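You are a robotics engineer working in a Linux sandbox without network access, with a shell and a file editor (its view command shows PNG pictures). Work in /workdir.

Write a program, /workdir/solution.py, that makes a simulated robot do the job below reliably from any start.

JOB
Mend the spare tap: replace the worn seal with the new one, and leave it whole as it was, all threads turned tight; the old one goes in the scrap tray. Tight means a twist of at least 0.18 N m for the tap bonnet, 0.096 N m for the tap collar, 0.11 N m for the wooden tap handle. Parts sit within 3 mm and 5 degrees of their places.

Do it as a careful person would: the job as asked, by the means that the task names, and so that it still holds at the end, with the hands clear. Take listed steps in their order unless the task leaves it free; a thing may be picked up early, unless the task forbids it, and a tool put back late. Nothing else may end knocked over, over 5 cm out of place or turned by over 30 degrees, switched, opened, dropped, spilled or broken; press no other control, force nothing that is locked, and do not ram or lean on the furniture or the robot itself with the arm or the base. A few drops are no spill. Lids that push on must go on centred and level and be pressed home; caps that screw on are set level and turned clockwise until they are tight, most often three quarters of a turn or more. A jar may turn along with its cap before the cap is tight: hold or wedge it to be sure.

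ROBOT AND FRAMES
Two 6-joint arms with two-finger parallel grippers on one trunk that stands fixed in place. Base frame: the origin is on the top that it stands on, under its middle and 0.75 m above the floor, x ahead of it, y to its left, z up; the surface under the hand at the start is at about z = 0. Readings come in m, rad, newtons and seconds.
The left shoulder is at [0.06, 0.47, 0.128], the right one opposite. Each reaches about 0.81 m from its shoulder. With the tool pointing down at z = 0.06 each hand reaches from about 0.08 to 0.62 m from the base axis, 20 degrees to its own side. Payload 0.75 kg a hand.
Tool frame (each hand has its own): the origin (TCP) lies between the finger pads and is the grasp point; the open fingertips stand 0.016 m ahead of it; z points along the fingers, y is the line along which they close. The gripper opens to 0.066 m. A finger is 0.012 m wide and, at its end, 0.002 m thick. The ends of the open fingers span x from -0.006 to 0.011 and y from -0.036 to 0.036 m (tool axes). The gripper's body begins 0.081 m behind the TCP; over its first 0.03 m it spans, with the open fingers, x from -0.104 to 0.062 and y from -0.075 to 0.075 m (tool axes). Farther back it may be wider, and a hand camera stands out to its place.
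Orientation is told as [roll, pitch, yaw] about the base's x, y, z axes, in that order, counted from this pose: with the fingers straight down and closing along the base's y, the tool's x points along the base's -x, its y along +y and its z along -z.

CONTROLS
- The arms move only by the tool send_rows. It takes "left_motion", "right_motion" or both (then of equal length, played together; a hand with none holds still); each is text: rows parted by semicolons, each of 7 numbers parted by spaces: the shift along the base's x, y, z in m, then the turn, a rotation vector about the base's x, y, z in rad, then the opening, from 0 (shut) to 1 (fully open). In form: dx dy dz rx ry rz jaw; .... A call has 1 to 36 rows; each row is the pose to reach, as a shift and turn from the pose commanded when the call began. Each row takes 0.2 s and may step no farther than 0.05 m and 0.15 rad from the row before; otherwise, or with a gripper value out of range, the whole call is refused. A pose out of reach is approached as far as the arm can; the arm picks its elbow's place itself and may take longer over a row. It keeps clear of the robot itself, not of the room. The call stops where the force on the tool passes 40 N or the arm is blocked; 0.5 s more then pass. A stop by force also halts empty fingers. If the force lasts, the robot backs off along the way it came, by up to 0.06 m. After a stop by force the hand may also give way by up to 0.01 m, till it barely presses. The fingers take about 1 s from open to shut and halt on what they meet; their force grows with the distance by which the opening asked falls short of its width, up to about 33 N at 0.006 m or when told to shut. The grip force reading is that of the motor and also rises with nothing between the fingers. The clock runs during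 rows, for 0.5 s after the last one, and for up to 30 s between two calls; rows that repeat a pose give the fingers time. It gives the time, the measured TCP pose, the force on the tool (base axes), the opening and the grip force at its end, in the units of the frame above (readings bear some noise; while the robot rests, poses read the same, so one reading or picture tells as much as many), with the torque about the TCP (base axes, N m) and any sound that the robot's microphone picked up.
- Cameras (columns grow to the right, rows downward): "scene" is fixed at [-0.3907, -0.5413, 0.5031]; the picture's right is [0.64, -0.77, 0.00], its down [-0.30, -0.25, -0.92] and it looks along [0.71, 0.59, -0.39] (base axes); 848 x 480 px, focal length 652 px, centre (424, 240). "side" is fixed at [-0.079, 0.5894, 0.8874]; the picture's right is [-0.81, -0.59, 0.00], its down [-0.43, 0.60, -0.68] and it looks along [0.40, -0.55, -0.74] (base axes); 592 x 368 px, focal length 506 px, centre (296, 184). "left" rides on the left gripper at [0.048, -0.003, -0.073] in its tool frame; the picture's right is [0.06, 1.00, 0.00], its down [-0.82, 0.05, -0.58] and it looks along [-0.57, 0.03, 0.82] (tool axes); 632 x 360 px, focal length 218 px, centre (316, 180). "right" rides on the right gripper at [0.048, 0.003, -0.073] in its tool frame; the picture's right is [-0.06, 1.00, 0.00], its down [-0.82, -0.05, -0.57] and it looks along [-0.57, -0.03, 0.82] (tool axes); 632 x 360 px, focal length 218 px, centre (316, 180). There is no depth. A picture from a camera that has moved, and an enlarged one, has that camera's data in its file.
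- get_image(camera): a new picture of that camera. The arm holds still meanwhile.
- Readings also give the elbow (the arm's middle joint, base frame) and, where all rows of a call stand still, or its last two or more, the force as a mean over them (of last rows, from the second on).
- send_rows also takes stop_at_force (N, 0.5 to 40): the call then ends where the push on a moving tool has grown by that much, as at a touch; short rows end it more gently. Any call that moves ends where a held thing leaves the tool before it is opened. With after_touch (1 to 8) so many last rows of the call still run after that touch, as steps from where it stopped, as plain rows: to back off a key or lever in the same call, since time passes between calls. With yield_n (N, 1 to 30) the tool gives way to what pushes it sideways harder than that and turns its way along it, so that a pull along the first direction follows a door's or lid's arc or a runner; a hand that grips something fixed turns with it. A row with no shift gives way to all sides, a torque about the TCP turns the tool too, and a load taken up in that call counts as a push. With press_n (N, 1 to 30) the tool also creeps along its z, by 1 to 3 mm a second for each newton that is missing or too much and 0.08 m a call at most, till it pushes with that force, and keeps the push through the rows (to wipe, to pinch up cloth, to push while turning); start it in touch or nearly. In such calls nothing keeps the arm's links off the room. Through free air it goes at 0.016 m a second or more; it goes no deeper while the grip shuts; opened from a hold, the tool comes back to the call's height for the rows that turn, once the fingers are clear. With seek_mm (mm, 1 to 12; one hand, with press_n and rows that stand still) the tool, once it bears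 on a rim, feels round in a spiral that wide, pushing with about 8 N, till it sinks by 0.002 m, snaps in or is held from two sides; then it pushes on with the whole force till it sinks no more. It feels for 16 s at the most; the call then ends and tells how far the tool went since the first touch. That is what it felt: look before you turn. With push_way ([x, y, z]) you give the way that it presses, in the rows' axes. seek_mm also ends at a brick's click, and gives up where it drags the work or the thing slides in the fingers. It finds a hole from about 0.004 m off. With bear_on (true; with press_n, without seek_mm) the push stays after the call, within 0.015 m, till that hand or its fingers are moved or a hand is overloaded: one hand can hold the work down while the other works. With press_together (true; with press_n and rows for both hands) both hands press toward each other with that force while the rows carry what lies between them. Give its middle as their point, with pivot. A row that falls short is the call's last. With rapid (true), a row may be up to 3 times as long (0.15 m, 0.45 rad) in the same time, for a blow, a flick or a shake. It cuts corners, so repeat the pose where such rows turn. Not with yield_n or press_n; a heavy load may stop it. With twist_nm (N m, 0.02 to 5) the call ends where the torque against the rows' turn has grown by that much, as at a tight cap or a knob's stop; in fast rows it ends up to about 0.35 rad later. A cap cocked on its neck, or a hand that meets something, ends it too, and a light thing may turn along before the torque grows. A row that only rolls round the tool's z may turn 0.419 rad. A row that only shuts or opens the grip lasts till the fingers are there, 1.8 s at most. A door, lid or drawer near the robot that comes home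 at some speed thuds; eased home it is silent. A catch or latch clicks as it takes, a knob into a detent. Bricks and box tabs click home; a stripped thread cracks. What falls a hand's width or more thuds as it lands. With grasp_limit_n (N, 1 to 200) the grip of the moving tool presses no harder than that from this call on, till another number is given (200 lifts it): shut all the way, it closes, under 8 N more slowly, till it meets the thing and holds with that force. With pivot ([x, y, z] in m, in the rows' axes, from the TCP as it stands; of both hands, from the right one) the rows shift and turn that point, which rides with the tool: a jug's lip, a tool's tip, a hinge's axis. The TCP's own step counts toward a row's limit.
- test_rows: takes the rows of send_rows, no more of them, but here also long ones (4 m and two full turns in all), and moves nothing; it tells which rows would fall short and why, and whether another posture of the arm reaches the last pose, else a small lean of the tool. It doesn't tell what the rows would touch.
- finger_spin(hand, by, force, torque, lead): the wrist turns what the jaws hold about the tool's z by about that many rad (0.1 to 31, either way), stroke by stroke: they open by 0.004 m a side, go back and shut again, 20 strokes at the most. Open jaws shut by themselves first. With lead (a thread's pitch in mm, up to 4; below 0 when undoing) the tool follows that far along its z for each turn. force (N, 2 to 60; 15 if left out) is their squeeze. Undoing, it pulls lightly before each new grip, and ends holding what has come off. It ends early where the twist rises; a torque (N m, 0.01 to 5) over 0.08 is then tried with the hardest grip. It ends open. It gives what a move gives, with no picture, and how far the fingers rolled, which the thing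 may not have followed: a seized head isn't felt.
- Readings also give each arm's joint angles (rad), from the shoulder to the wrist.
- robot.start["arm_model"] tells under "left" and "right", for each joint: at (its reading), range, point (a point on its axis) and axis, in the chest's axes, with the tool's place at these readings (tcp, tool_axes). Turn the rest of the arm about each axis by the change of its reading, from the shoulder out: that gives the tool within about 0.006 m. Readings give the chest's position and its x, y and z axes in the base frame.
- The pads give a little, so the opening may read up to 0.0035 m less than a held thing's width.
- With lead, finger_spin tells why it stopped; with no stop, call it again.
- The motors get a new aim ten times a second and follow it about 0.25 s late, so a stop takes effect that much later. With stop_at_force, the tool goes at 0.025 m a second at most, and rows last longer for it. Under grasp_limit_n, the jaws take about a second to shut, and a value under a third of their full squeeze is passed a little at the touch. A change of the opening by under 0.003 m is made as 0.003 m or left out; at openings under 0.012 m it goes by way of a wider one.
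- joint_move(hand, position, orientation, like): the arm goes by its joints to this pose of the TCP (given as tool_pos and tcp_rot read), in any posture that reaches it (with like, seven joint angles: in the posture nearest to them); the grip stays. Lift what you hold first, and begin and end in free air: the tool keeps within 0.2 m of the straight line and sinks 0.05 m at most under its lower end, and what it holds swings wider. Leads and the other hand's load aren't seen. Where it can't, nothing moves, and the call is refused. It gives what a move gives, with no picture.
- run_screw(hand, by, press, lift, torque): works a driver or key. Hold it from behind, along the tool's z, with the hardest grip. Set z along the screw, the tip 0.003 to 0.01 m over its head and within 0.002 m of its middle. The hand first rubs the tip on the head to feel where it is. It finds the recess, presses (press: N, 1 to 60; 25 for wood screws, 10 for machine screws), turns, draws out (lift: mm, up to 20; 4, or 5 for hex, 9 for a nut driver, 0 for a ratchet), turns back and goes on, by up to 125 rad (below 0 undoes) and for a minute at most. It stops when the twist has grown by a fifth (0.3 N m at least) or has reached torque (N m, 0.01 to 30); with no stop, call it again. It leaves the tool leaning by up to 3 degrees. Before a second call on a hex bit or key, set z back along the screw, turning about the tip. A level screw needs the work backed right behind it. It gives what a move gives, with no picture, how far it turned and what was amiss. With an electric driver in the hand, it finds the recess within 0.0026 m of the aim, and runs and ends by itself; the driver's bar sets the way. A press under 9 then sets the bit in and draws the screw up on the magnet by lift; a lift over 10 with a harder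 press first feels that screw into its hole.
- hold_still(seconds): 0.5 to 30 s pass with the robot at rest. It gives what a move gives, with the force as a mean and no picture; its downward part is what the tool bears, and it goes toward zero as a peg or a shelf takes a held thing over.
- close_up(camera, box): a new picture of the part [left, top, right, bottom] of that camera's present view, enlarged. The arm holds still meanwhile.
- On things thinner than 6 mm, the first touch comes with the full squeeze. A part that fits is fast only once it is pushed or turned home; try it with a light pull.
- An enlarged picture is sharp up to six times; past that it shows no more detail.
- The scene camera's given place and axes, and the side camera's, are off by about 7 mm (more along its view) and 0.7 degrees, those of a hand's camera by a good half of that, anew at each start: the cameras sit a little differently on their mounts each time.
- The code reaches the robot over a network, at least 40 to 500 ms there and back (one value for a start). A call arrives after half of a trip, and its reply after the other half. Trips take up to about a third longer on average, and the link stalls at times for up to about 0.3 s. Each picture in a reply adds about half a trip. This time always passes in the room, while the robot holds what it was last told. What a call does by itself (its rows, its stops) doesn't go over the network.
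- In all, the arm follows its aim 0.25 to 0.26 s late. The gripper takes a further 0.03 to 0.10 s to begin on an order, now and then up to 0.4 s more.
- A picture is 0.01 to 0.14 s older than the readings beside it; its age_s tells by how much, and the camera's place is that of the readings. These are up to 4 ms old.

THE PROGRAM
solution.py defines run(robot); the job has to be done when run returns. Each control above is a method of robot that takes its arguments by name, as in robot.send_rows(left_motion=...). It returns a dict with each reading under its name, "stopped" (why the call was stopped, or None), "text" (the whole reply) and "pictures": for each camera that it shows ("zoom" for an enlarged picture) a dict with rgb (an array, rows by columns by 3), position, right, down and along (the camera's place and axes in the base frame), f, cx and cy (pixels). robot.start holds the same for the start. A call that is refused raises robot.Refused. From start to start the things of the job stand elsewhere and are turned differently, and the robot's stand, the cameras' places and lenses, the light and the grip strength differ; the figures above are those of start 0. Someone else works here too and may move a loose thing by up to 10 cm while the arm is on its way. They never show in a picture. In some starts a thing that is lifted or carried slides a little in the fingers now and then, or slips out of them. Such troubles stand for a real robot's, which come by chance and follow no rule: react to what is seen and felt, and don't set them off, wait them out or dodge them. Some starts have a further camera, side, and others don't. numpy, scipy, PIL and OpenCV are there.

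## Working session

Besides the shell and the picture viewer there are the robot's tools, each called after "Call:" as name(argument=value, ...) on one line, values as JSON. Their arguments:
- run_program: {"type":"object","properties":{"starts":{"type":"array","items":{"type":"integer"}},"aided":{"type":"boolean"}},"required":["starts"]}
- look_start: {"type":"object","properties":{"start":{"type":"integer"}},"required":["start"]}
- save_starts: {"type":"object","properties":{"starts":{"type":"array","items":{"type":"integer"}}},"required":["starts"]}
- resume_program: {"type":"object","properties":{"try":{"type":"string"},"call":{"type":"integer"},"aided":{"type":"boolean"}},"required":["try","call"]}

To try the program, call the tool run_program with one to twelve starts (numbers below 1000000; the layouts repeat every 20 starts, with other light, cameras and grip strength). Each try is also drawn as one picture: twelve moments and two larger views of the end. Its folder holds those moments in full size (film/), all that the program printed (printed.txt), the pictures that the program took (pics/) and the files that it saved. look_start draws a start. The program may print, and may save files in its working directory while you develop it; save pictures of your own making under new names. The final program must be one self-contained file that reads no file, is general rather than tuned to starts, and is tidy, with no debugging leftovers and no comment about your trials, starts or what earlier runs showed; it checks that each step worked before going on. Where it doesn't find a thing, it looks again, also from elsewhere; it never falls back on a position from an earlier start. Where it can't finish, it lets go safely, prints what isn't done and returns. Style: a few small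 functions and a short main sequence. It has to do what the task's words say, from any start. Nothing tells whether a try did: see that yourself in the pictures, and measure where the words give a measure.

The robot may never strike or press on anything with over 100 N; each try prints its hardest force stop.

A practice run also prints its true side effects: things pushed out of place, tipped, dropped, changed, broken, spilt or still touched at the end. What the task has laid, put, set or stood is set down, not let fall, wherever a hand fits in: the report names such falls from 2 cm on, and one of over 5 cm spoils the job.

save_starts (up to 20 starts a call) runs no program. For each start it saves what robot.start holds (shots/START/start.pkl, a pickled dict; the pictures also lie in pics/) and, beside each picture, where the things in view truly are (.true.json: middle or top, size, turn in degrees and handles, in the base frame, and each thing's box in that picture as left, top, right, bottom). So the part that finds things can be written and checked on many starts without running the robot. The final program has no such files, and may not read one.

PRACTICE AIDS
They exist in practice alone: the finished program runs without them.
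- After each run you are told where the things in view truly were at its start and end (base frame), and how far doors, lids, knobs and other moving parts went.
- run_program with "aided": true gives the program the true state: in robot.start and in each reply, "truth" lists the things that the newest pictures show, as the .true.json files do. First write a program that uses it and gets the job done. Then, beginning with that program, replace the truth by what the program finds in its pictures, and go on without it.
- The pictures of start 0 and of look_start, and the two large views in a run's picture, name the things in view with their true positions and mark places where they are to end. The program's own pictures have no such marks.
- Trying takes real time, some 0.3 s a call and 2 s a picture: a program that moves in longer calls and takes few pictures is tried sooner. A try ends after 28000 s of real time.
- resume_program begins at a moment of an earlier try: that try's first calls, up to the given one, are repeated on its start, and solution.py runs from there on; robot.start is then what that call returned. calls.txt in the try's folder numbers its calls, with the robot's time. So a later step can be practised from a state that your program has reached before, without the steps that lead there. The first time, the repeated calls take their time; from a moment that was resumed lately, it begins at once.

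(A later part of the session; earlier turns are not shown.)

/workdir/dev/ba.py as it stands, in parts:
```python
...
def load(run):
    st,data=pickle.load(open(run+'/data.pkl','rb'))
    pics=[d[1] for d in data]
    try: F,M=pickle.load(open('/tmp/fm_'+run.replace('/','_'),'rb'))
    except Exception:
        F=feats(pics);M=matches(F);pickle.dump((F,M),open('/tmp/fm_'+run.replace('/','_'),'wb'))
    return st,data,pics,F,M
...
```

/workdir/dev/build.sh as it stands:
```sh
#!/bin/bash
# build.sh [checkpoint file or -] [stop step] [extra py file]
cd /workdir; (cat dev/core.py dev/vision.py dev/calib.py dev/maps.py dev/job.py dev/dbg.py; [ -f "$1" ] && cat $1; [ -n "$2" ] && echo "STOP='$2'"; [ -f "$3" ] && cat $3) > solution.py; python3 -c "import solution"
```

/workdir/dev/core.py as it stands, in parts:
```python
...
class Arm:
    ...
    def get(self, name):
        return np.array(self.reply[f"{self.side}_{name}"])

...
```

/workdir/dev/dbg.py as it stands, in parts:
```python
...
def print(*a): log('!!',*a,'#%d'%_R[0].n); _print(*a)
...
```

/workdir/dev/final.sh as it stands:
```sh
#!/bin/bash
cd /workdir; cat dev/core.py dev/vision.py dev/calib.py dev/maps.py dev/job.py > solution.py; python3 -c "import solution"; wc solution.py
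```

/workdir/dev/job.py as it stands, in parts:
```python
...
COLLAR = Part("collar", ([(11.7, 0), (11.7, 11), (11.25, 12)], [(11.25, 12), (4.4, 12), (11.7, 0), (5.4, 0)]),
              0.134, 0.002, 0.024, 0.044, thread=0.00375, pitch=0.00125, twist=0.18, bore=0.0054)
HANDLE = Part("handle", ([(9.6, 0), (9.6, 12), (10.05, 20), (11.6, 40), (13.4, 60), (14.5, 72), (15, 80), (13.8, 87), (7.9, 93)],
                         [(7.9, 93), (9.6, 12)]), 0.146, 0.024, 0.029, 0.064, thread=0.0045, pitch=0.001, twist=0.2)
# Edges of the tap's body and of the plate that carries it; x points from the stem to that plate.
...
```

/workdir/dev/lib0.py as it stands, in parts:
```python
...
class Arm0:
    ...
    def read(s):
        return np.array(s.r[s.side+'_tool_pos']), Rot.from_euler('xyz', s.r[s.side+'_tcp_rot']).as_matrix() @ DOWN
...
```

Call:
run_program(starts=[200,201,202,203,204,205,206,207,208,209], aided=false)

```text
start 200: the program ran to its end; ended at 1221 s after 987 calls; force stops 0; side effects: none; picture: runs/035_start200/film.png
truly, at the start (base frame, m): spare tap stand middle [0.217, -0.089, 0.076], turned -87.0 degrees; new seal middle [0.195, -0.315, 0.027], turned -108.0 degrees; tap bonnet middle [0.217, -0.089, 0.117], turned -87.0 degrees; tap collar middle [0.217, -0.089, 0.14], turned -87.0 degrees; wooden tap handle middle [0.217, -0.089, 0.193], turned -87.0 degrees; tap scrap top [0.232, 0.118, 0.004], turned -73.0 degrees; spare tap leaflet middle [0.49, -0.146, 0.133], turned -100.0 degrees; scrap tray middle [0.232, 0.118, 0.013], turned -73.0 degrees; seal board middle [0.195, -0.315, 0.017], turned -108.0 degrees
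truly, at the end (base frame, m): spare tap stand middle [0.217, -0.088, 0.076], turned -87.0 degrees; new seal middle [0.217, -0.088, 0.115], turned 59.0 degrees; friction washer middle [0.217, -0.089, 0.121], turned 70.0 degrees; tap bonnet middle [0.217, -0.088, 0.117], turned -30.0 degrees; tap collar middle [0.217, -0.088, 0.14], turned -33.0 degrees; wooden tap handle middle [0.217, -0.088, 0.193], turned -174.0 degrees; worn seal middle [0.23, 0.119, 0.007], turned -76.0 degrees; tap scrap top [0.232, 0.118, 0.004], turned -73.0 degrees; seal board middle [0.196, -0.315, 0.017], turned -108.0 degrees
washer: the held thing left the tool

start 201: the program ran to its end; ended at 1204 s after 959 calls; force stops 0; side effects: none; picture: runs/035_start201/film.png
truly, at the start (base frame, m): spare tap stand middle [0.236, -0.078, 0.076], turned -50.0 degrees; new seal middle [0.248, -0.35, 0.027], turned -119.0 degrees; tap bonnet middle [0.236, -0.078, 0.117], turned -50.0 degrees; tap collar middle [0.236, -0.078, 0.14], turned -50.0 degrees; wooden tap handle middle [0.236, -0.078, 0.193], turned -50.0 degrees; tap scrap top [0.31, 0.179, 0.004], turned -93.0 degrees; scrap tray middle [0.31, 0.179, 0.013], turned -93.0 degrees; spare tap leaflet middle [0.596, -0.097, 0.133], turned -99.0 degrees; seal board middle [0.248, -0.35, 0.017], turned -119.0 degrees
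truly, at the end (base frame, m): spare tap stand middle [0.236, -0.078, 0.076], turned -49.0 degrees; new seal middle [0.236, -0.078, 0.115], turned 61.0 degrees; tap bonnet middle [0.236, -0.078, 0.117], turned 27.0 degrees; tap collar middle [0.236, -0.078, 0.14], turned 37.0 degrees; wooden tap handle middle [0.236, -0.078, 0.193], turned -164.0 degrees; worn seal middle [0.308, 0.176, 0.007], turned -26.0 degrees; tap scrap top [0.31, 0.18, 0.004], turned -93.0 degrees; seal board middle [0.248, -0.35, 0.017], turned -119.0 degrees; scrap tray middle [0.31, 0.18, 0.013], turned -93.0 degrees

start 202: the program ran to its end; ended at 1423 s after 1078 calls; force stops 0; side effects: none; picture: runs/035_start202/film.png
truly, at the start (base frame, m): spare tap stand middle [0.267, -0.079, 0.076], turned -142.0 degrees; new seal middle [0.248, -0.35, 0.027], turned -85.0 degrees; tap bonnet middle [0.267, -0.079, 0.117], turned -142.0 degrees; tap collar middle [0.267, -0.079, 0.14], turned -142.0 degrees; wooden tap handle middle [0.267, -0.079, 0.193], turned -142.0 degrees; tap scrap top [0.336, 0.186, 0.004], turned -94.0 degrees; scrap tray middle [0.336, 0.186, 0.013], turned -94.0 degrees; seal board middle [0.248, -0.35, 0.017], turned -85.0 degrees; spare tap leaflet middle [0.595, -0.159, 0.133], turned -96.0 degrees
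truly, at the end (base frame, m): spare tap stand middle [0.267, -0.079, 0.076], turned -142.0 degrees; new seal middle [0.267, -0.079, 0.115], turned 87.0 degrees; tap bonnet middle [0.267, -0.079, 0.117], turned -91.0 degrees; tap collar middle [0.267, -0.079, 0.14], turned -81.0 degrees; wooden tap handle middle [0.267, -0.079, 0.193], turned 133.0 degrees; worn seal middle [0.333, 0.188, 0.007], turned -122.0 degrees; tap scrap top [0.336, 0.187, 0.004], turned -94.0 degrees; seal board middle [0.248, -0.35, 0.017], turned -85.0 degrees; scrap tray middle [0.336, 0.187, 0.013], turned -94.0 degrees
washer: not seen where it should be
handle: the held thing left the tool

start 203: the program ran to its end; ended at 1383 s after 1123 calls; force stops 0; side effects: none; picture: runs/035_start203/film.png
truly, at the start (base frame, m): spare tap stand middle [0.187, -0.081, 0.076], turned -109.0 degrees; new seal middle [0.182, -0.358, 0.027], turned -108.0 degrees; tap bonnet middle [0.187, -0.081, 0.117], turned -109.0 degrees; tap collar middle [0.187, -0.081, 0.14], turned -109.0 degrees; wooden tap handle middle [0.187, -0.081, 0.193], turned -109.0 degrees; tap scrap top [0.211, 0.135, 0.004], turned -69.0 degrees; scrap tray middle [0.211, 0.135, 0.013], turned -69.0 degrees; spare tap leaflet middle [0.497, -0.053, 0.133], turned -91.0 degrees; seal board middle [0.182, -0.358, 0.017], turned -108.0 degrees
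truly, at the end (base frame, m): spare tap stand middle [0.185, -0.082, 0.076], turned -108.0 degrees; new seal middle [0.185, -0.082, 0.115], turned 68.0 degrees; friction washer middle [0.185, -0.082, 0.121], turned 7.0 degrees; tap bonnet middle [0.185, -0.082, 0.117], turned -47.0 degrees; tap collar middle [0.185, -0.082, 0.14], turned -34.0 degrees; wooden tap handle middle [0.185, -0.082, 0.193], turned 163.0 degrees; worn seal middle [0.212, 0.138, 0.007], turned -97.0 degrees; tap scrap top [0.211, 0.135, 0.004], turned -69.0 degrees; seal board middle [0.181, -0.358, 0.017], turned -108.0 degrees
washer: the held thing left the tool
washer: the held thing left the tool

start 204: the program ran to its end; ended at 1424 s after 1054 calls; force stops 0; side effects: none; picture: runs/035_start204/film.png
truly, at the start (base frame, m): spare tap stand middle [0.167, -0.066, 0.076], turned -55.0 degrees; new seal middle [0.095, -0.314, 0.027], turned -102.0 degrees; tap bonnet middle [0.167, -0.066, 0.117], turned -55.0 degrees; tap collar middle [0.167, -0.066, 0.14], turned -55.0 degrees; wooden tap handle middle [0.167, -0.066, 0.193], turned -55.0 degrees; tap scrap top [0.131, 0.139, 0.004], turned -86.0 degrees; spare tap leaflet middle [0.393, -0.054, 0.133], turned -88.0 degrees; scrap tray middle [0.131, 0.139, 0.013], turned -86.0 degrees; seal board middle [0.095, -0.314, 0.017], turned -102.0 degrees
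truly, at the end (base frame, m): spare tap stand middle [0.166, -0.068, 0.076], turned -54.0 degrees; new seal middle [0.166, -0.067, 0.115], turned 40.0 degrees; friction washer middle [0.166, -0.067, 0.121], turned 76.0 degrees; tap bonnet middle [0.166, -0.068, 0.117], turned -5.0 degrees; tap collar middle [0.166, -0.068, 0.14], turned 4.0 degrees; wooden tap handle middle [0.166, -0.068, 0.193], turned -151.0 degrees; worn seal middle [0.131, 0.14, 0.007], turned -53.0 degrees; tap scrap top [0.132, 0.139, 0.004], turned -86.0 degrees; seal board middle [0.095, -0.314, 0.017], turned -102.0 degrees
collar: the held thing left the tool

start 205: the program ran to its end; ended at 1355 s after 954 calls; force stops 0; side effects: none; picture: runs/035_start205/film.png
truly, at the start (base frame, m): spare tap stand middle [0.201, -0.041, 0.076], turned -64.0 degrees; new seal middle [0.179, -0.232, 0.027], turned -56.0 degrees; tap bonnet middle [0.201, -0.041, 0.117], turned -64.0 degrees; tap collar middle [0.201, -0.041, 0.14], turned -64.0 degrees; wooden tap handle middle [0.201, -0.041, 0.193], turned -64.0 degrees; tap scrap top [0.227, 0.262, 0.004], turned -96.0 degrees; spare tap leaflet middle [0.494, 0.073, 0.133], turned -99.0 degrees; scrap tray middle [0.227, 0.262, 0.013], turned -96.0 degrees; seal board middle [0.179, -0.232, 0.017], turned -56.0 degrees
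truly, at the end (base frame, m): spare tap stand middle [0.2, -0.041, 0.076], turned -64.0 degrees; new seal middle [0.201, -0.041, 0.115], turned 99.0 degrees; tap bonnet middle [0.2, -0.041, 0.117], turned -20.0 degrees; tap collar middle [0.2, -0.041, 0.14], turned -34.0 degrees; wooden tap handle middle [0.2, -0.041, 0.193], turned -152.0 degrees; worn seal middle [0.224, 0.262, 0.007], turned -55.0 degrees; tap scrap top [0.228, 0.261, 0.004], turned -96.0 degrees; scrap tray middle [0.228, 0.261, 0.013], turned -96.0 degrees; seal board middle [0.179, -0.232, 0.017], turned -56.0 degrees

start 206: the program ran to its end; ended at 1082 s after 940 calls; force stops 0; side effects: none; picture: runs/035_start206/film.png
truly, at the start (base frame, m): spare tap stand middle [0.268, -0.088, 0.076], turned -127.0 degrees; new seal middle [0.2, -0.313, 0.027], turned -58.0 degrees; tap bonnet middle [0.268, -0.088, 0.117], turned -127.0 degrees; tap collar middle [0.268, -0.088, 0.14], turned -127.0 degrees; wooden tap handle middle [0.268, -0.088, 0.193], turned -127.0 degrees; tap scrap top [0.226, 0.129, 0.004], turned -117.0 degrees; scrap tray middle [0.226, 0.129, 0.013], turned -117.0 degrees; spare tap leaflet middle [0.495, -0.084, 0.133], turned -91.0 degrees; seal board middle [0.2, -0.313, 0.017], turned -58.0 degrees
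truly, at the end (base frame, m): spare tap stand middle [0.265, -0.089, 0.076], turned -126.0 degrees; new seal middle [0.265, -0.089, 0.115], turned 118.0 degrees; friction washer middle [0.266, -0.09, 0.121], turned 46.0 degrees; tap bonnet middle [0.265, -0.089, 0.117], turned 139.0 degrees; tap collar middle [0.265, -0.089, 0.14], turned -75.0 degrees; wooden tap handle middle [0.265, -0.089, 0.193], turned 135.0 degrees; worn seal middle [0.222, 0.128, 0.007], turned -123.0 degrees; tap scrap top [0.226, 0.129, 0.004], turned -117.0 degrees; seal board middle [0.2, -0.313, 0.017], turned -58.0 degrees

start 207: the program ran to its end; ended at 1249 s after 958 calls; force stops 0; side effects: none; picture: runs/035_start207/film.png
truly, at the start (base frame, m): spare tap stand middle [0.142, -0.001, 0.076], turned -90.0 degrees; new seal middle [0.134, -0.312, 0.027], turned -64.0 degrees; tap bonnet middle [0.142, -0.001, 0.117], turned -90.0 degrees; tap collar middle [0.142, -0.001, 0.14], turned -90.0 degrees; wooden tap handle middle [0.142, -0.001, 0.193], turned -90.0 degrees; tap scrap top [0.209, 0.236, 0.004], turned -99.0 degrees; spare tap leaflet middle [0.439, -0.124, 0.133], turned -101.0 degrees; scrap tray middle [0.209, 0.236, 0.013], turned -99.0 degrees; seal board middle [0.134, -0.312, 0.017], turned -64.0 degrees
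truly, at the end (base frame, m): spare tap stand middle [0.142, -0.001, 0.076], turned -90.0 degrees; new seal middle [0.142, -0.001, 0.115], turned 95.0 degrees; tap bonnet middle [0.142, -0.001, 0.117], turned -48.0 degrees; tap collar middle [0.142, -0.001, 0.14], turned -24.0 degrees; wooden tap handle middle [0.142, -0.001, 0.193], turned -168.0 degrees; worn seal middle [0.21, 0.233, 0.007], turned -68.0 degrees; tap scrap top [0.209, 0.236, 0.004], turned -99.0 degrees; seal board middle [0.134, -0.31, 0.017], turned -64.0 degrees; scrap tray middle [0.209, 0.236, 0.013], turned -99.0 degrees

start 208: the program ran to its end; ended at 1230 s after 1023 calls; force stops 0; side effects: none; picture: runs/035_start208/film.png
truly, at the start (base frame, m): spare tap stand middle [0.213, -0.068, 0.076], turned -142.0 degrees; new seal middle [0.234, -0.266, 0.027], turned -61.0 degrees; tap bonnet middle [0.213, -0.068, 0.117], turned -142.0 degrees; tap collar middle [0.213, -0.068, 0.14], turned -142.0 degrees; wooden tap handle middle [0.213, -0.068, 0.193], turned -142.0 degrees; tap scrap top [0.29, 0.241, 0.004], turned -103.0 degrees; scrap tray middle [0.29, 0.241, 0.013], turned -103.0 degrees; seal board middle [0.234, -0.266, 0.017], turned -61.0 degrees; spare tap leaflet middle [0.545, -0.104, 0.133], turned -77.0 degrees
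truly, at the end (base frame, m): spare tap stand middle [0.213, -0.068, 0.076], turned -142.0 degrees; new seal middle [0.213, -0.068, 0.115], turned 104.0 degrees; friction washer middle [0.214, -0.068, 0.121], turned 8.0 degrees; tap bonnet middle [0.213, -0.068, 0.117], turned -87.0 degrees; tap collar middle [0.213, -0.068, 0.14], turned -89.0 degrees; wooden tap handle middle [0.213, -0.068, 0.193], turned 119.0 degrees; worn seal middle [0.289, 0.241, 0.007], turned -115.0 degrees; tap scrap top [0.29, 0.241, 0.004], turned -103.0 degrees; seal board middle [0.234, -0.265, 0.017], turned -61.0 degrees; scrap tray middle [0.29, 0.241, 0.013], turned -103.0 degrees
collar: the held thing left the tool

start 209: the program ran to its end; ended at 1186 s after 953 calls; force stops 0; side effects: none; picture: runs/035_start209/film.png
truly, at the start (base frame, m): spare tap stand middle [0.209, -0.052, 0.076], turned -114.0 degrees; new seal middle [0.245, -0.299, 0.027], turned -106.0 degrees; tap bonnet middle [0.209, -0.052, 0.117], turned -114.0 degrees; tap collar middle [0.209, -0.052, 0.14], turned -114.0 degrees; wooden tap handle middle [0.209, -0.052, 0.193], turned -114.0 degrees; tap scrap top [0.311, 0.204, 0.004], turned -110.0 degrees; seal board middle [0.245, -0.299, 0.017], turned -106.0 degrees; scrap tray middle [0.311, 0.204, 0.013], turned -110.0 degrees; spare tap leaflet middle [0.542, -0.006, 0.133], turned -94.0 degrees
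truly, at the end (base frame, m): spare tap stand middle [0.209, -0.052, 0.076], turned -114.0 degrees; new seal middle [0.208, -0.053, 0.115], turned 67.0 degrees; friction washer middle [0.208, -0.053, 0.121], turned 31.0 degrees; tap bonnet middle [0.209, -0.052, 0.117], turned -42.0 degrees; tap collar middle [0.209, -0.052, 0.14], turned -37.0 degrees; wooden tap handle middle [0.209, -0.052, 0.193], turned 106.0 degrees; worn seal middle [0.31, 0.205, 0.007], turned -85.0 degrees; tap scrap top [0.311, 0.203, 0.004], turned -110.0 degrees; seal board middle [0.245, -0.299, 0.017], turned -106.0 degrees; scrap tray middle [0.311, 0.203, 0.013], turned -110.0 degrees
```

```bash
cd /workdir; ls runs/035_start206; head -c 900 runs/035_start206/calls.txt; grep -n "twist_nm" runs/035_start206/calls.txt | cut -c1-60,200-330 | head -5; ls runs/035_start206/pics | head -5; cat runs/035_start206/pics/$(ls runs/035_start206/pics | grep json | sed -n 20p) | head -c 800
```

```text
calls.txt
film
film.png
pics
printed.txt
solution.py
1 1.0 s send_rows
2 2.1 s send_rows
3 5.9 s send_rows
4 8.3 s send_rows
5 9.0 s send_rows
6 9.8 s send_rows
7 11.4 s send_rows
8 13.2 s send_rows
9 14.0 s send_rows
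10 14.7 s send_rows
11 17.1 s send_rows
12 17.1 s get_image
13 18.7 s send_rows
14 18.8 s get_image
15 20.8 s send_rows
16 20.8 s get_image
17 22.4 s send_rows
18 22.5 s get_image
19 24.3 s send_rows
20 24.3 s get_image
21 26.7 s send_rows
22 26.8 s get_image
23 28.8 s send_rows
24 28.8 s get_image
25 30.4 s send_rows
26 30.5 s get_image
27 32.9 s send_rows
28 32.9 s get_image
29 34.7 s send_rows
30 34.8 s get_image
31 36.5 s send_rows
32 36.6 s get_image
33 38.4 s send_rows
34 38.5 s get_image
35 40.8 s send_rows
36 40.8 s get_image
37 42.5 s send_rows
38 42.5 s get_image
39 51.8 s send_rows
40 51.9 s close_up
41 53.6 s send_rows
42 53.8 s close_up
43 56.4 s test_rows
44 57.1 s send_rows
45 58.9 s send_rows
46 59.7 s send_ro000_left.json
000_left.png
000_right.json
000_right.png
000_scene.json
{"position": [0.0849, -0.2715, 0.3206], "right": [-0.7947, 0.5338, -0.2889], "down": [-0.109, 0.3427, 0.933], "along": [0.5971, 0.773, -0.2142], "f": 454.4, "cx": 362.9, "cy": 338.5, "age_s": 0.05}
```

View /workdir/runs/035_start206/film.png

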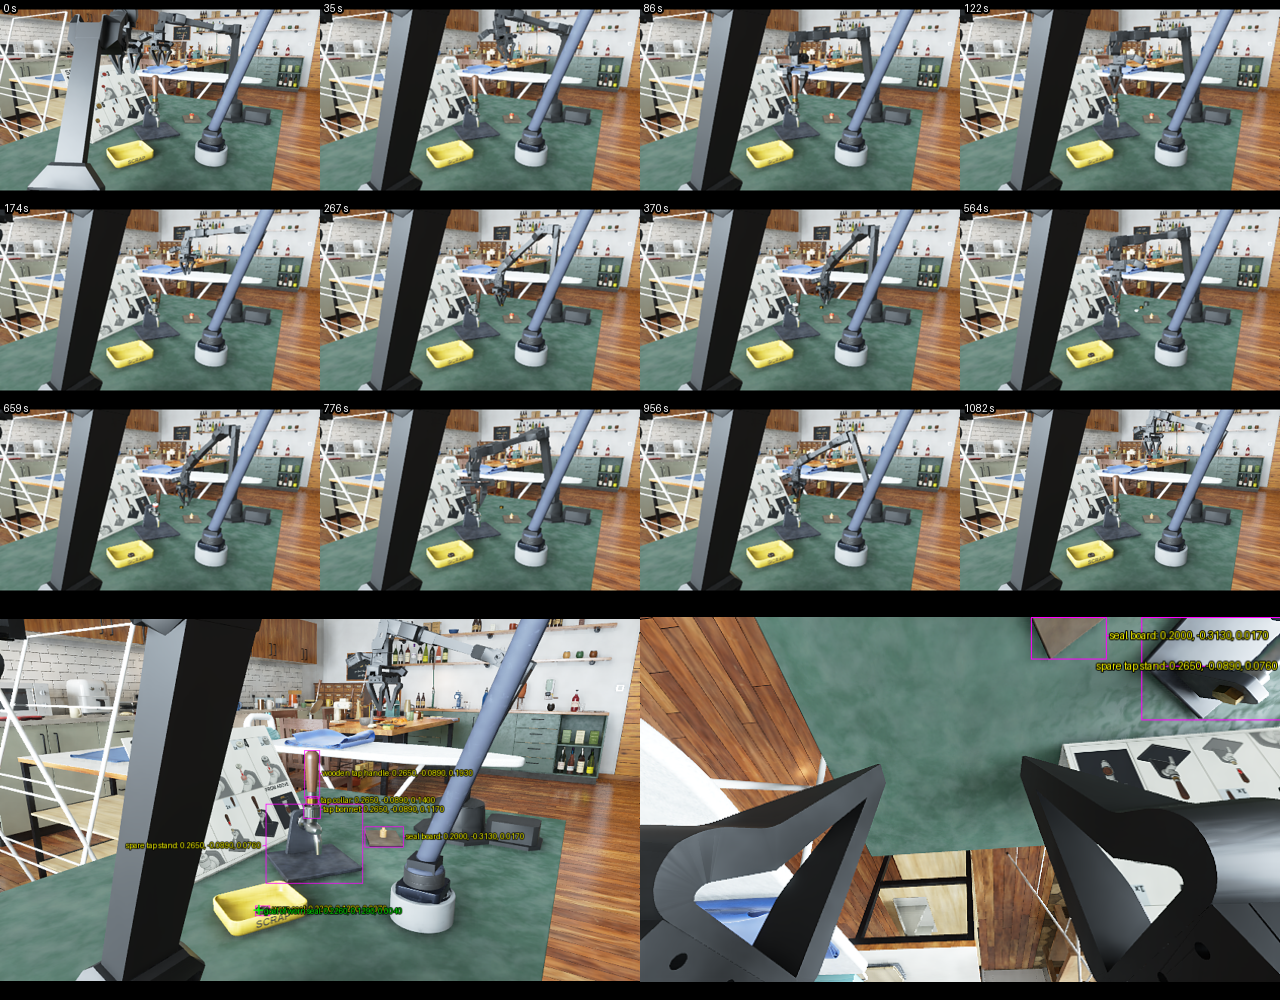

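```bash
cd /workdir && cat > /tmp/ph.py <<'EOF'
import pickle,glob,re,sys
import numpy as np
def calls(d):
    out=[]
    with open(d+'/calls.pkl','rb') as f:
        while True:
            try: out.append(pickle.load(f))
            except EOFError: return out
N={'bonnet':'tap bonnet','collar':'tap collar','handle':'wooden tap handle'}
for part in N:
  print(part)
  for d in sorted(glob.glob('runs/03[0-3]_*')):
    L=open(d+'/log.txt').read().split('\n')
    try: a=[i for i,l in enumerate(L) if l.startswith('== mount_'+part)][0]
    except IndexError: continue
    b=[i for i,l in enumerate(L) if i>a and l.startswith('==')]
    if not b: continue
    seg=L[a:b[0]]
    t=[l for l in seg if 'turn_in' in l and l.startswith(' .')]
    if not t: continue
    lo=[l for l in seg if 'lower_on' in l and l.startswith(' .')]
    n0=int(re.search(r'#(\d+)',lo[-1])[1]); n1=int(re.search(r'#(\d+)',t[-1])[1])
    C=calls(d); ys=[]; stand=None
    for n,k,kw,r in C:
        T={x['name']:x for x in r.get('truth',[])}
        if 'spare tap stand' in T: stand=T['spare tap stand']['yaw']
        if N[part] in T:
            y=(T[N[part]]['yaw']-stand+180)%360-180; z=T[N[part]]['centre'][2]*1000
            if n<n0: first=(y,z)
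            elif n<=n1+3 and (not ys or abs(ys[-1][0]-y)>8): ys.append((y,z))
    tq=[float(re.search(r' T (\S+)',l)[1]) for l in t[-5:]]
    print(' ',d[-12:].replace('_start','/'),'before %4d'%first[0],'then',' '.join('%4d'%y for y,z in ys),'z %.1f'%ys[-1][1],'T',tq)
EOF
python3 /tmp/ph.py
```

```text
bonnet
  031/104 before   54 then   54  129 -158   71  -57  -87  143   54 z 117.0 T [0.05, 0.23, 0.3, 0.32, 0.37]
  031/111 before   61 then   61  136 -146   84  -46  -81  149   63 z 117.0 T [0.18, 0.25, 0.28, 0.32, 0.35]
  031/119 before   52 then   52  127 -161   69  -60  -90  141   52 z 117.0 T [-0.02, 0.1, 0.29, 0.35, 0.36]Traceback (most recent call last):
  File "/tmp/ph.py", line 32, in <module>
    print(' ',d[-12:].replace('_start','/'),'before %4d'%first[0],'then',' '.join('%4d'%y for y,z in ys),'z %.1f'%ys[-1][1],'T',tq)
                                                                                                                  ~~^^^^
IndexError: list index out of range
```

```bash
cd /workdir && sed -i "s/^    tq=/    if not ys: continue\n    tq=/" /tmp/ph.py && python3 /tmp/ph.py | cut -c1-135
```

```text
bonnet
  031/104 before   54 then   54  129 -158   71  -57  -87  143   54 z 117.0 T [0.05, 0.23, 0.3, 0.32, 0.37]
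  031/111 before   61 then   61  136 -146   84  -46  -81  149   63 z 117.0 T [0.18, 0.25, 0.28, 0.32, 0.35]
  031/119 before   52 then   52  127 -161   69  -60  -90  141   52 z 117.0 T [-0.02, 0.1, 0.29, 0.35, 0.36]
  032/123 before  129 then  130 -154  -70  161   32    4 -126  132 z 117.0 T [0.18, 0.25, 0.27, 0.3, 0.42]
  032/127 before   10 then   10   88  170   41  -87 -116  113   13 z 117.0 T [0.18, 0.22, 0.26, 0.27, 0.38]
  032/138 before   92 then   92  166 -123  106  -22  -52  179   95 z 117.0 T [0.18, 0.21, 0.28, 0.29, 0.37]
  033/134 before    3 then    7   84  124 -157   74  -54  -84  145   17   33   23   14    5 z 117.0 T [0.23, 0.27, 0.3, 0.28, 0.37]
  033/140 before -112 then -112  -37   37  -80  153  123   -6 -111 z 117.0 T [0.22, 0.23, 0.28, 0.33, 0.39]
  033/146 before   58 then   57  127 -167   62  -66  -96  134   57 z 117.0 T [0.01, 0.21, 0.25, 0.32, 0.38]
  033/152 before   86 then   85  158 -127  107  -10  -40 -169   87 z 117.0 T [0.18, 0.22, 0.26, 0.33, 0.39]
  033/153 before  122 then  122 -154  -82  147   19  -11 -141  122 z 117.0 T [0.09, 0.2, 0.28, 0.34, 0.34]
  033/156 before    8 then    8   94  167   36  -93 -122  109    9 z 117.0 T [0.13, 0.25, 0.29, 0.29, 0.36]
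  033/157 before  122 then  122 -165  -93  138   10  -21 -150  123 z 117.0 T [0.19, 0.19, 0.29, 0.32, 0.35]
collar
  031/104 before   54 then   54  130 -159   71  -59  -88  143   65 z 140.0 T [0.13, 0.16, 0.14, 0.2, 0.21]
  031/111 before   59 then   59  135 -153   77  -51  -83  149   65 z 140.0 T [-0.1, 0.02, 0.11, 0.2, 0.17]
  031/119 before   51 then   51  126 -162   69  -60  -90  141   61 z 140.0 T [0.11, 0.11, 0.17, 0.18, 0.2]
  032/123 before  -77 then  -68    3   74  -55  175  145   17  -61 z 140.0 T [0.04, -0.18, 0.01, 0.15, 0.22]
  032/127 before   60 then   60  134 -154   77  -53  -83  148   71 z 140.0 T [0.14, 0.18, 0.17, 0.19, 0.19]
  032/138 before   57 then   57  129 -159   71  -59  -89  142   69 z 140.0 T [0.16, 0.17, 0.16, 0.17, 0.21]
  033/134 before   64 then   62  133 -154 -141   92  -35  -65  172   75 z 140.0 T [0.2, 0.14, 0.18, 0.17, 0.22]
  033/140 before -149 then -149  -76   -5 -134   95   64  -66 -136 z 140.0 T [0.15, 0.14, 0.16, 0.17, 0.2]
  033/146 before   82 then   82  156 -132   98  -32  -60  170   93 z 140.0 T [0.01, 0.1, 0.17, 0.16, 0.22]
  033/152 before   68 then   68  143 -146   84  -45  -76  156   79 z 140.0 T [0.17, 0.15, 0.14, 0.2, 0.18]
  033/153 before    7 then    7   82  169   40  -89 -120  111   14 z 140.0 T [0.03, -0.12, 0.1, 0.19, 0.19]
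  033/156 before   55 then   55  131 -158   73  -55  -85  144   65 z 140.0 T [-0.16, 0.04, 0.13, 0.18, 0.19]
  033/157 before   47 then   47  122 -166   64  -65  -95  136   62 z 140.0 T [0.14, 0.14, 0.12, 0.17, 0.2]
handle
  031/104 before -123 then -123  -49   18   89  163   36  -88 -113 z 193.0 T [-0.09, 0.05, 0.15, 0.19, 0.22]
  031/111 before -104 then -103  -29   45  121 -163   69  -60  -90 z 193.0 T [0.17, 0.18, 0.19, 0.2, 0.22]
  031/119 before  -94 then  -94  -19   54  132 -154   78  -55  -86  -95 -104 z 193.0 T [0.16, 0.2, 0.2, 0.2, 0.24]
  032/123 before  -75 then  -74    3   72  139 -155   76  -56  -76 z 193.0 T [0.08, -0.16, 0.0, 0.22, 0.26]
  032/127 before  114 then  114 -162  -89  -12   62  -68  160  137 z 193.0 T [-0.16, 0.05, 0.17, 0.21, 0.2]
  032/138 before   80 then   80  155 -127  -49   23 -103  129  100   91 z 193.0 T [0.16, 0.15, 0.19, 0.21, 0.23]
  033/134 before   65 then   65  138 -150  -71    3 -124  105   76   63 z 193.0 T [0.19, 0.17, 0.18, 0.21, 0.28]
  033/140 before -137 then -137  -63   10   87  162   34  -99 -126 z 193.0 T [0.19, 0.18, 0.19, 0.21, 0.21]
  033/146 before   13 then   12   85  160 -122  -51 -180   50   20    0   -9 z 193.0 T [0.23, -0.14, 0.07, 0.19, 0.3]
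  033/152 before  -63 then  -62   13   90  160 -127  109  -18  -46  -55 z 193.0 T [0.19, 0.18, 0.18, 0.21, 0.22]
  033/153 before -102 then -101  -22   49  122 -158   72  -58  -87  -97 z 193.0 T [0.16, 0.2, 0.18, 0.19, 0.24]
  033/156 before   99 then   99  177 -112  -37   42  -87  140  110   96 z 193.0 T [0.19, 0.12, 0.19, 0.2, 0.21]
  033/157 before  110 then  109 -178 -103  -29   39  -92  137  116 z 193.0 T [0.06, -0.12, 0.06, 0.21, 0.22]
```

```bash
cd /workdir && for d in 031_start104 033_start157; do for p in collar handle bonnet; do echo "$d $p"; awk -v p="== mount_$p" 'index($0,p)==1{f=1;next} /^==/{f=0} f' runs/$d/log.txt | grep "turn_in" | sed -E 's/.* \. ([a-z_]+).* T (\S+) q6 (\S+) ?(STOP)?.*/\1:\3:\2\4/; s/turn_in://; s/roll:/R/' | tr '\n' ' '; echo; done; done; grep -n "twist\|torque" runs/020_start0/log.txt 2>/dev/null | head -3; ls runs | head -30 | tr '\n' ' '
```

```text
031_start104 collar
R2.48:0.06 R2.49:0.03 R-0.27:0.03 R1.98:0.01 R2.51:0.06 R-0.27:0.03 R1.08:-0.12 1.08:0.0 1.09:0.13 1.11:0.16 1.14:0.14 1.17:0.2 1.19:0.21 
031_start104 handle
R2.50:0.01 R2.51:0.0 R2.50:0.04 R2.50:0.04 R-0.28:0.01 R1.98:0.04 R2.44:-0.09 2.44:0.05 2.44:0.15 2.47:0.19 2.49:0.22 
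031_start104 bonnet
R2.50:0.03 R2.49:0.02 R-0.26:0.01 R1.98:0.07 R2.50:0.0 R-0.26:0.05 R1.31:-0.14 1.31:0.05 1.31:0.23 1.33:0.3 1.35:0.32 1.37:0.37 
033_start157 collar
R2.49:0.06 R2.48:0.05 R-0.27:0.02 R1.98:0.07 R2.51:0.03 R-0.27:0.04 R1.01:-0.12 1.01:0.01 1.03:0.14 1.05:0.14 1.07:0.14 1.10:0.12 1.12:0.17 1.15:0.2 
033_start157 handle
R2.49:0.05 R2.50:0.05 R2.49:0.05 R2.50:0.08 R-0.27:0.01 R1.98:0.06 R2.36:-0.12 2.36:0.06 2.37:0.21 2.39:0.22 
033_start157 bonnet
R2.51:0.01 R2.50:0.07 R-0.27:0.03 R1.98:0.01 R2.50:0.05 R-0.26:0.02 R1.26:-0.1 1.26:0.05 1.27:0.19 1.29:0.19 1.31:0.29 1.33:0.32 1.35:0.35 
002_start0 003_start0 003_start9 004_start1 005_start0 005_start14 005_start4 005_start9 006_start0 006_start14 007_start0 007_start14 008_start1 009_start0 009_start9 010_start0 011_start0 012_start0 013_start0 014_start0 014_start1 014_start11 014_start12 014_start14 014_start18 014_start19 014_start2 014_start3 014_start4 014_start5 
```

```bash
cd /workdir && cat > /tmp/fr.py <<'EOF'
import glob,re,numpy as np
for d in sorted(glob.glob('runs/02[6-9]_*')+glob.glob('runs/03[0-3]_*')):
    free=[];rest=[];un=[]
    try: L=open(d+'/log.txt').read().split('\n')
    except: continue
    g=[]
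    for l in L:
        m=re.match(r' \. (\S+).* T (\S+) q6 (\S+) ?(STOP)?',l)
        if not m: continue
        if m[1].startswith('roll<turn_in') and not m[4]: free.append(float(m[2]))
        if m[1].startswith('roll<unscrew') and float(m[3])<0: un.append(float(m[2]))
    if len(free)>8: print(d[-12:].replace('_start','/'),'cw %.3f sd %.3f'%(np.mean(free),np.std(free)),'ccw %.3f'%np.mean(un) if un else '',end=' | ')
EOF
python3 /tmp/fr.py; echo; python3 - <<'EOF'
import json,glob,numpy as np
# yaw of the hand at the low close looks of try 206
fs=sorted(glob.glob('/workdir/runs/035_start206/pics/*.json'),key=lambda f:int(f.split('/')[-1].split('_')[0]))
last=None
for f in fs:
    p=json.load(open(f))
    if p['position'][2]<0.11:
        y=round(np.degrees(np.arctan2(p['right'][1],p['right'][0]))); 
        if last is None or abs(y-last)>8: print(f.split('/')[-1][:4],np.round(p['position'][:2],2),y,end='; ')
        last=y
EOF
```

```text
026/101 cw 0.004 sd 0.081 ccw -0.046 | 026/104 cw 0.010 sd 0.060 ccw -0.047 | 026/105 cw 0.007 sd 0.080 ccw -0.042 | 026/106 cw 0.017 sd 0.074 ccw -0.041 | 026/107 cw 0.023 sd 0.076 ccw -0.037 | 026/108 cw 0.014 sd 0.062 ccw -0.046 | 026/111 cw 0.016 sd 0.052 ccw -0.030 | 027/100 cw 0.010 sd 0.063 ccw -0.045 | 027/102 cw 0.016 sd 0.056 ccw -0.045 | 027/103 cw 0.052 sd 0.049 ccw -0.044 | 027/109 cw 0.014 sd 0.071 ccw -0.045 | 027/110 cw 0.008 sd 0.080 ccw -0.050 | 027/112 cw 0.030 sd 0.056 ccw -0.041 | 027/113 cw 0.023 sd 0.067 ccw -0.044 | 027/114 cw 0.004 sd 0.066 ccw -0.035 | 027/115 cw 0.016 sd 0.073 ccw -0.057 | 027/117 cw 0.014 sd 0.083 ccw -0.033 | 027/118 cw 0.019 sd 0.072 ccw -0.050 | 031/104 cw 0.009 sd 0.055 ccw -0.038 | 031/111 cw 0.021 sd 0.071 ccw -0.053 | 031/119 cw 0.001 sd 0.080 ccw -0.044 | 032/121 cw 0.007 sd 0.066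 ccw -0.048 | 032/123 cw 0.011 sd 0.069 ccw -0.031 | 032/127 cw 0.010 sd 0.065 ccw -0.028 | 032/138 cw 0.010 sd 0.070 ccw -0.050 | 033/134 cw 0.012 sd 0.064 ccw -0.041 | 033/140 cw 0.012 sd 0.067 ccw -0.023 | 033/146 cw 0.021 sd 0.094 ccw -0.046 | 033/152 cw 0.019 sd 0.069 ccw -0.049 | 033/153 cw 0.025 sd 0.056 ccw -0.039 | 033/156 cw 0.016 sd 0.061 ccw -0.024 | 033/157 cw 0.020 sd 0.058 ccw -0.044 | 
260_ [ 0.29 -0.47] 82; 353_ [ 0.29 -0.53] 69; 406_ [ 0.28 -0.41] 97; 502_ [0.2  0.16] 27; 609_ [ 0.28 -0.41] 97; 679_ [ 0.29 -0.53] 68; 806_ [ 0.29 -0.47] 82; 
```

```bash
cd /workdir && for s in 206 205; do echo $s; awk -v a=$([ $s = 206 ] && echo 680 || echo 690) '{d=$2-l; l=$2} $1>a && $1<a+118 {printf "%s%s ", ($4=="send_rows"?"":substr($4,1,1)), ($4=="send_rows"?sprintf("%.0f",d):"")}' runs/035_start$s/calls.txt; echo;  awk '{d=$2-l; l=$2} $1>262 && $1<356 {printf "%s%s ", ($4=="send_rows"?"":substr($4,1,1)), ($4=="send_rows"?sprintf("%.0f",d):"")}' runs/035_start$s/calls.txt; echo; done
```

```text
206
c 1 1 5 1 3 1 1 1 1 1 1 c 1 1 8 8 3 1 3 1 1 1 1 c 1 1 8 8 3 1 3 1 1 1 1 c 1 1 9 1 1 1 1 1 1 1 c 1 1 t 1 2 2 1 2 1 c c 1 c 1 1 1 1 1 1 1 1 1 c 1 1 1 1 1 1 2 1 2 2 1 2 1 1 c c c 1 1 1 1 1 1 1 1 1 1 1 1 6 3 1 3 1 1 1 1 c 1 1 4 1 3 1 1 1 
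1 1 1 c 1 1 4 3 1 3 1 1 c 1 c 1 1 4 3 1 1 1 1 1 1 1 1 1 1 1 1 1 1 1 1 2 t 2 3 1 2 1 c 1 1 1 2 1 1 1 c 2 t 1 1 3 2 1 c c c 1 c 1 1 1 1 1 1 1 c 1 1 1 1 1 1 1 1 1 1 1 1 1 1 1 1 1 t 2 2 1 2 
205
1 1 c 2 1 5 1 3 1 1 1 1 1 c 2 1 9 8 3 1 3 1 1 1 1 1 1 c 2 1 11 7 1 1 1 1 1 1 c 2 2 2 t 1 2 3 1 2 1 c c 1 c 2 1 1 1 1 1 1 1 1 c 2 1 1 1 1 1 2 1 3 2 2 1 1 1 c c c 2 1 1 1 1 1 1 1 1 1 1 1 1 1 1 1 1 1 1 1 1 1 1 1 1 1 1 6 4 2 4 1 1 1 1 c 2 
1 c 2 1 4 1 3 1 1 1 1 1 c 2 1 4 1 3 1 1 1 1 1 1 1 1 c 2 1 4 4 2 3 1 1 1 1 1 c 2 1 4 4 1 1 1 1 1 1 1 1 1 1 1 1 1 1 1 1 1 1 2 t 2 3 1 2 1 c 2 1 1 3 2 1 1 c 3 t 1 1 3 2 1 c c c 2 c 2 1 2 1 
```

```bash
cd /workdir && cp solution.py dev/old/final_v6_run035.py && sed -i 's/twist=0.18, bore/twist=0.21, bore/; s/pitch=0.001, twist=0.2)/pitch=0.001, twist=0.23)/' dev/job.py && grep -n "twist=" dev/job.py | cut -c1-150; sed -i 's/^NEAR,ANY=.*/NEAR,ANY=0.15,0.4/' dev/fault.py; dev/build.sh - "" dev/fault.py
rm -rf runs/032_*/pics runs/032_*/film
```

```text
29:              0.106, 0.004, 0.034, 0.052, thread=0.0045, pitch=0.0015, twist=0.32, bore=0.0129)
31:              0.134, 0.002, 0.024, 0.044, thread=0.00375, pitch=0.00125, twist=0.21, bore=0.0054)
33:                         [(7.9, 93), (9.6, 12)]), 0.146, 0.024, 0.029, 0.064, thread=0.0045, pitch=0.001, twist=0.23)
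```

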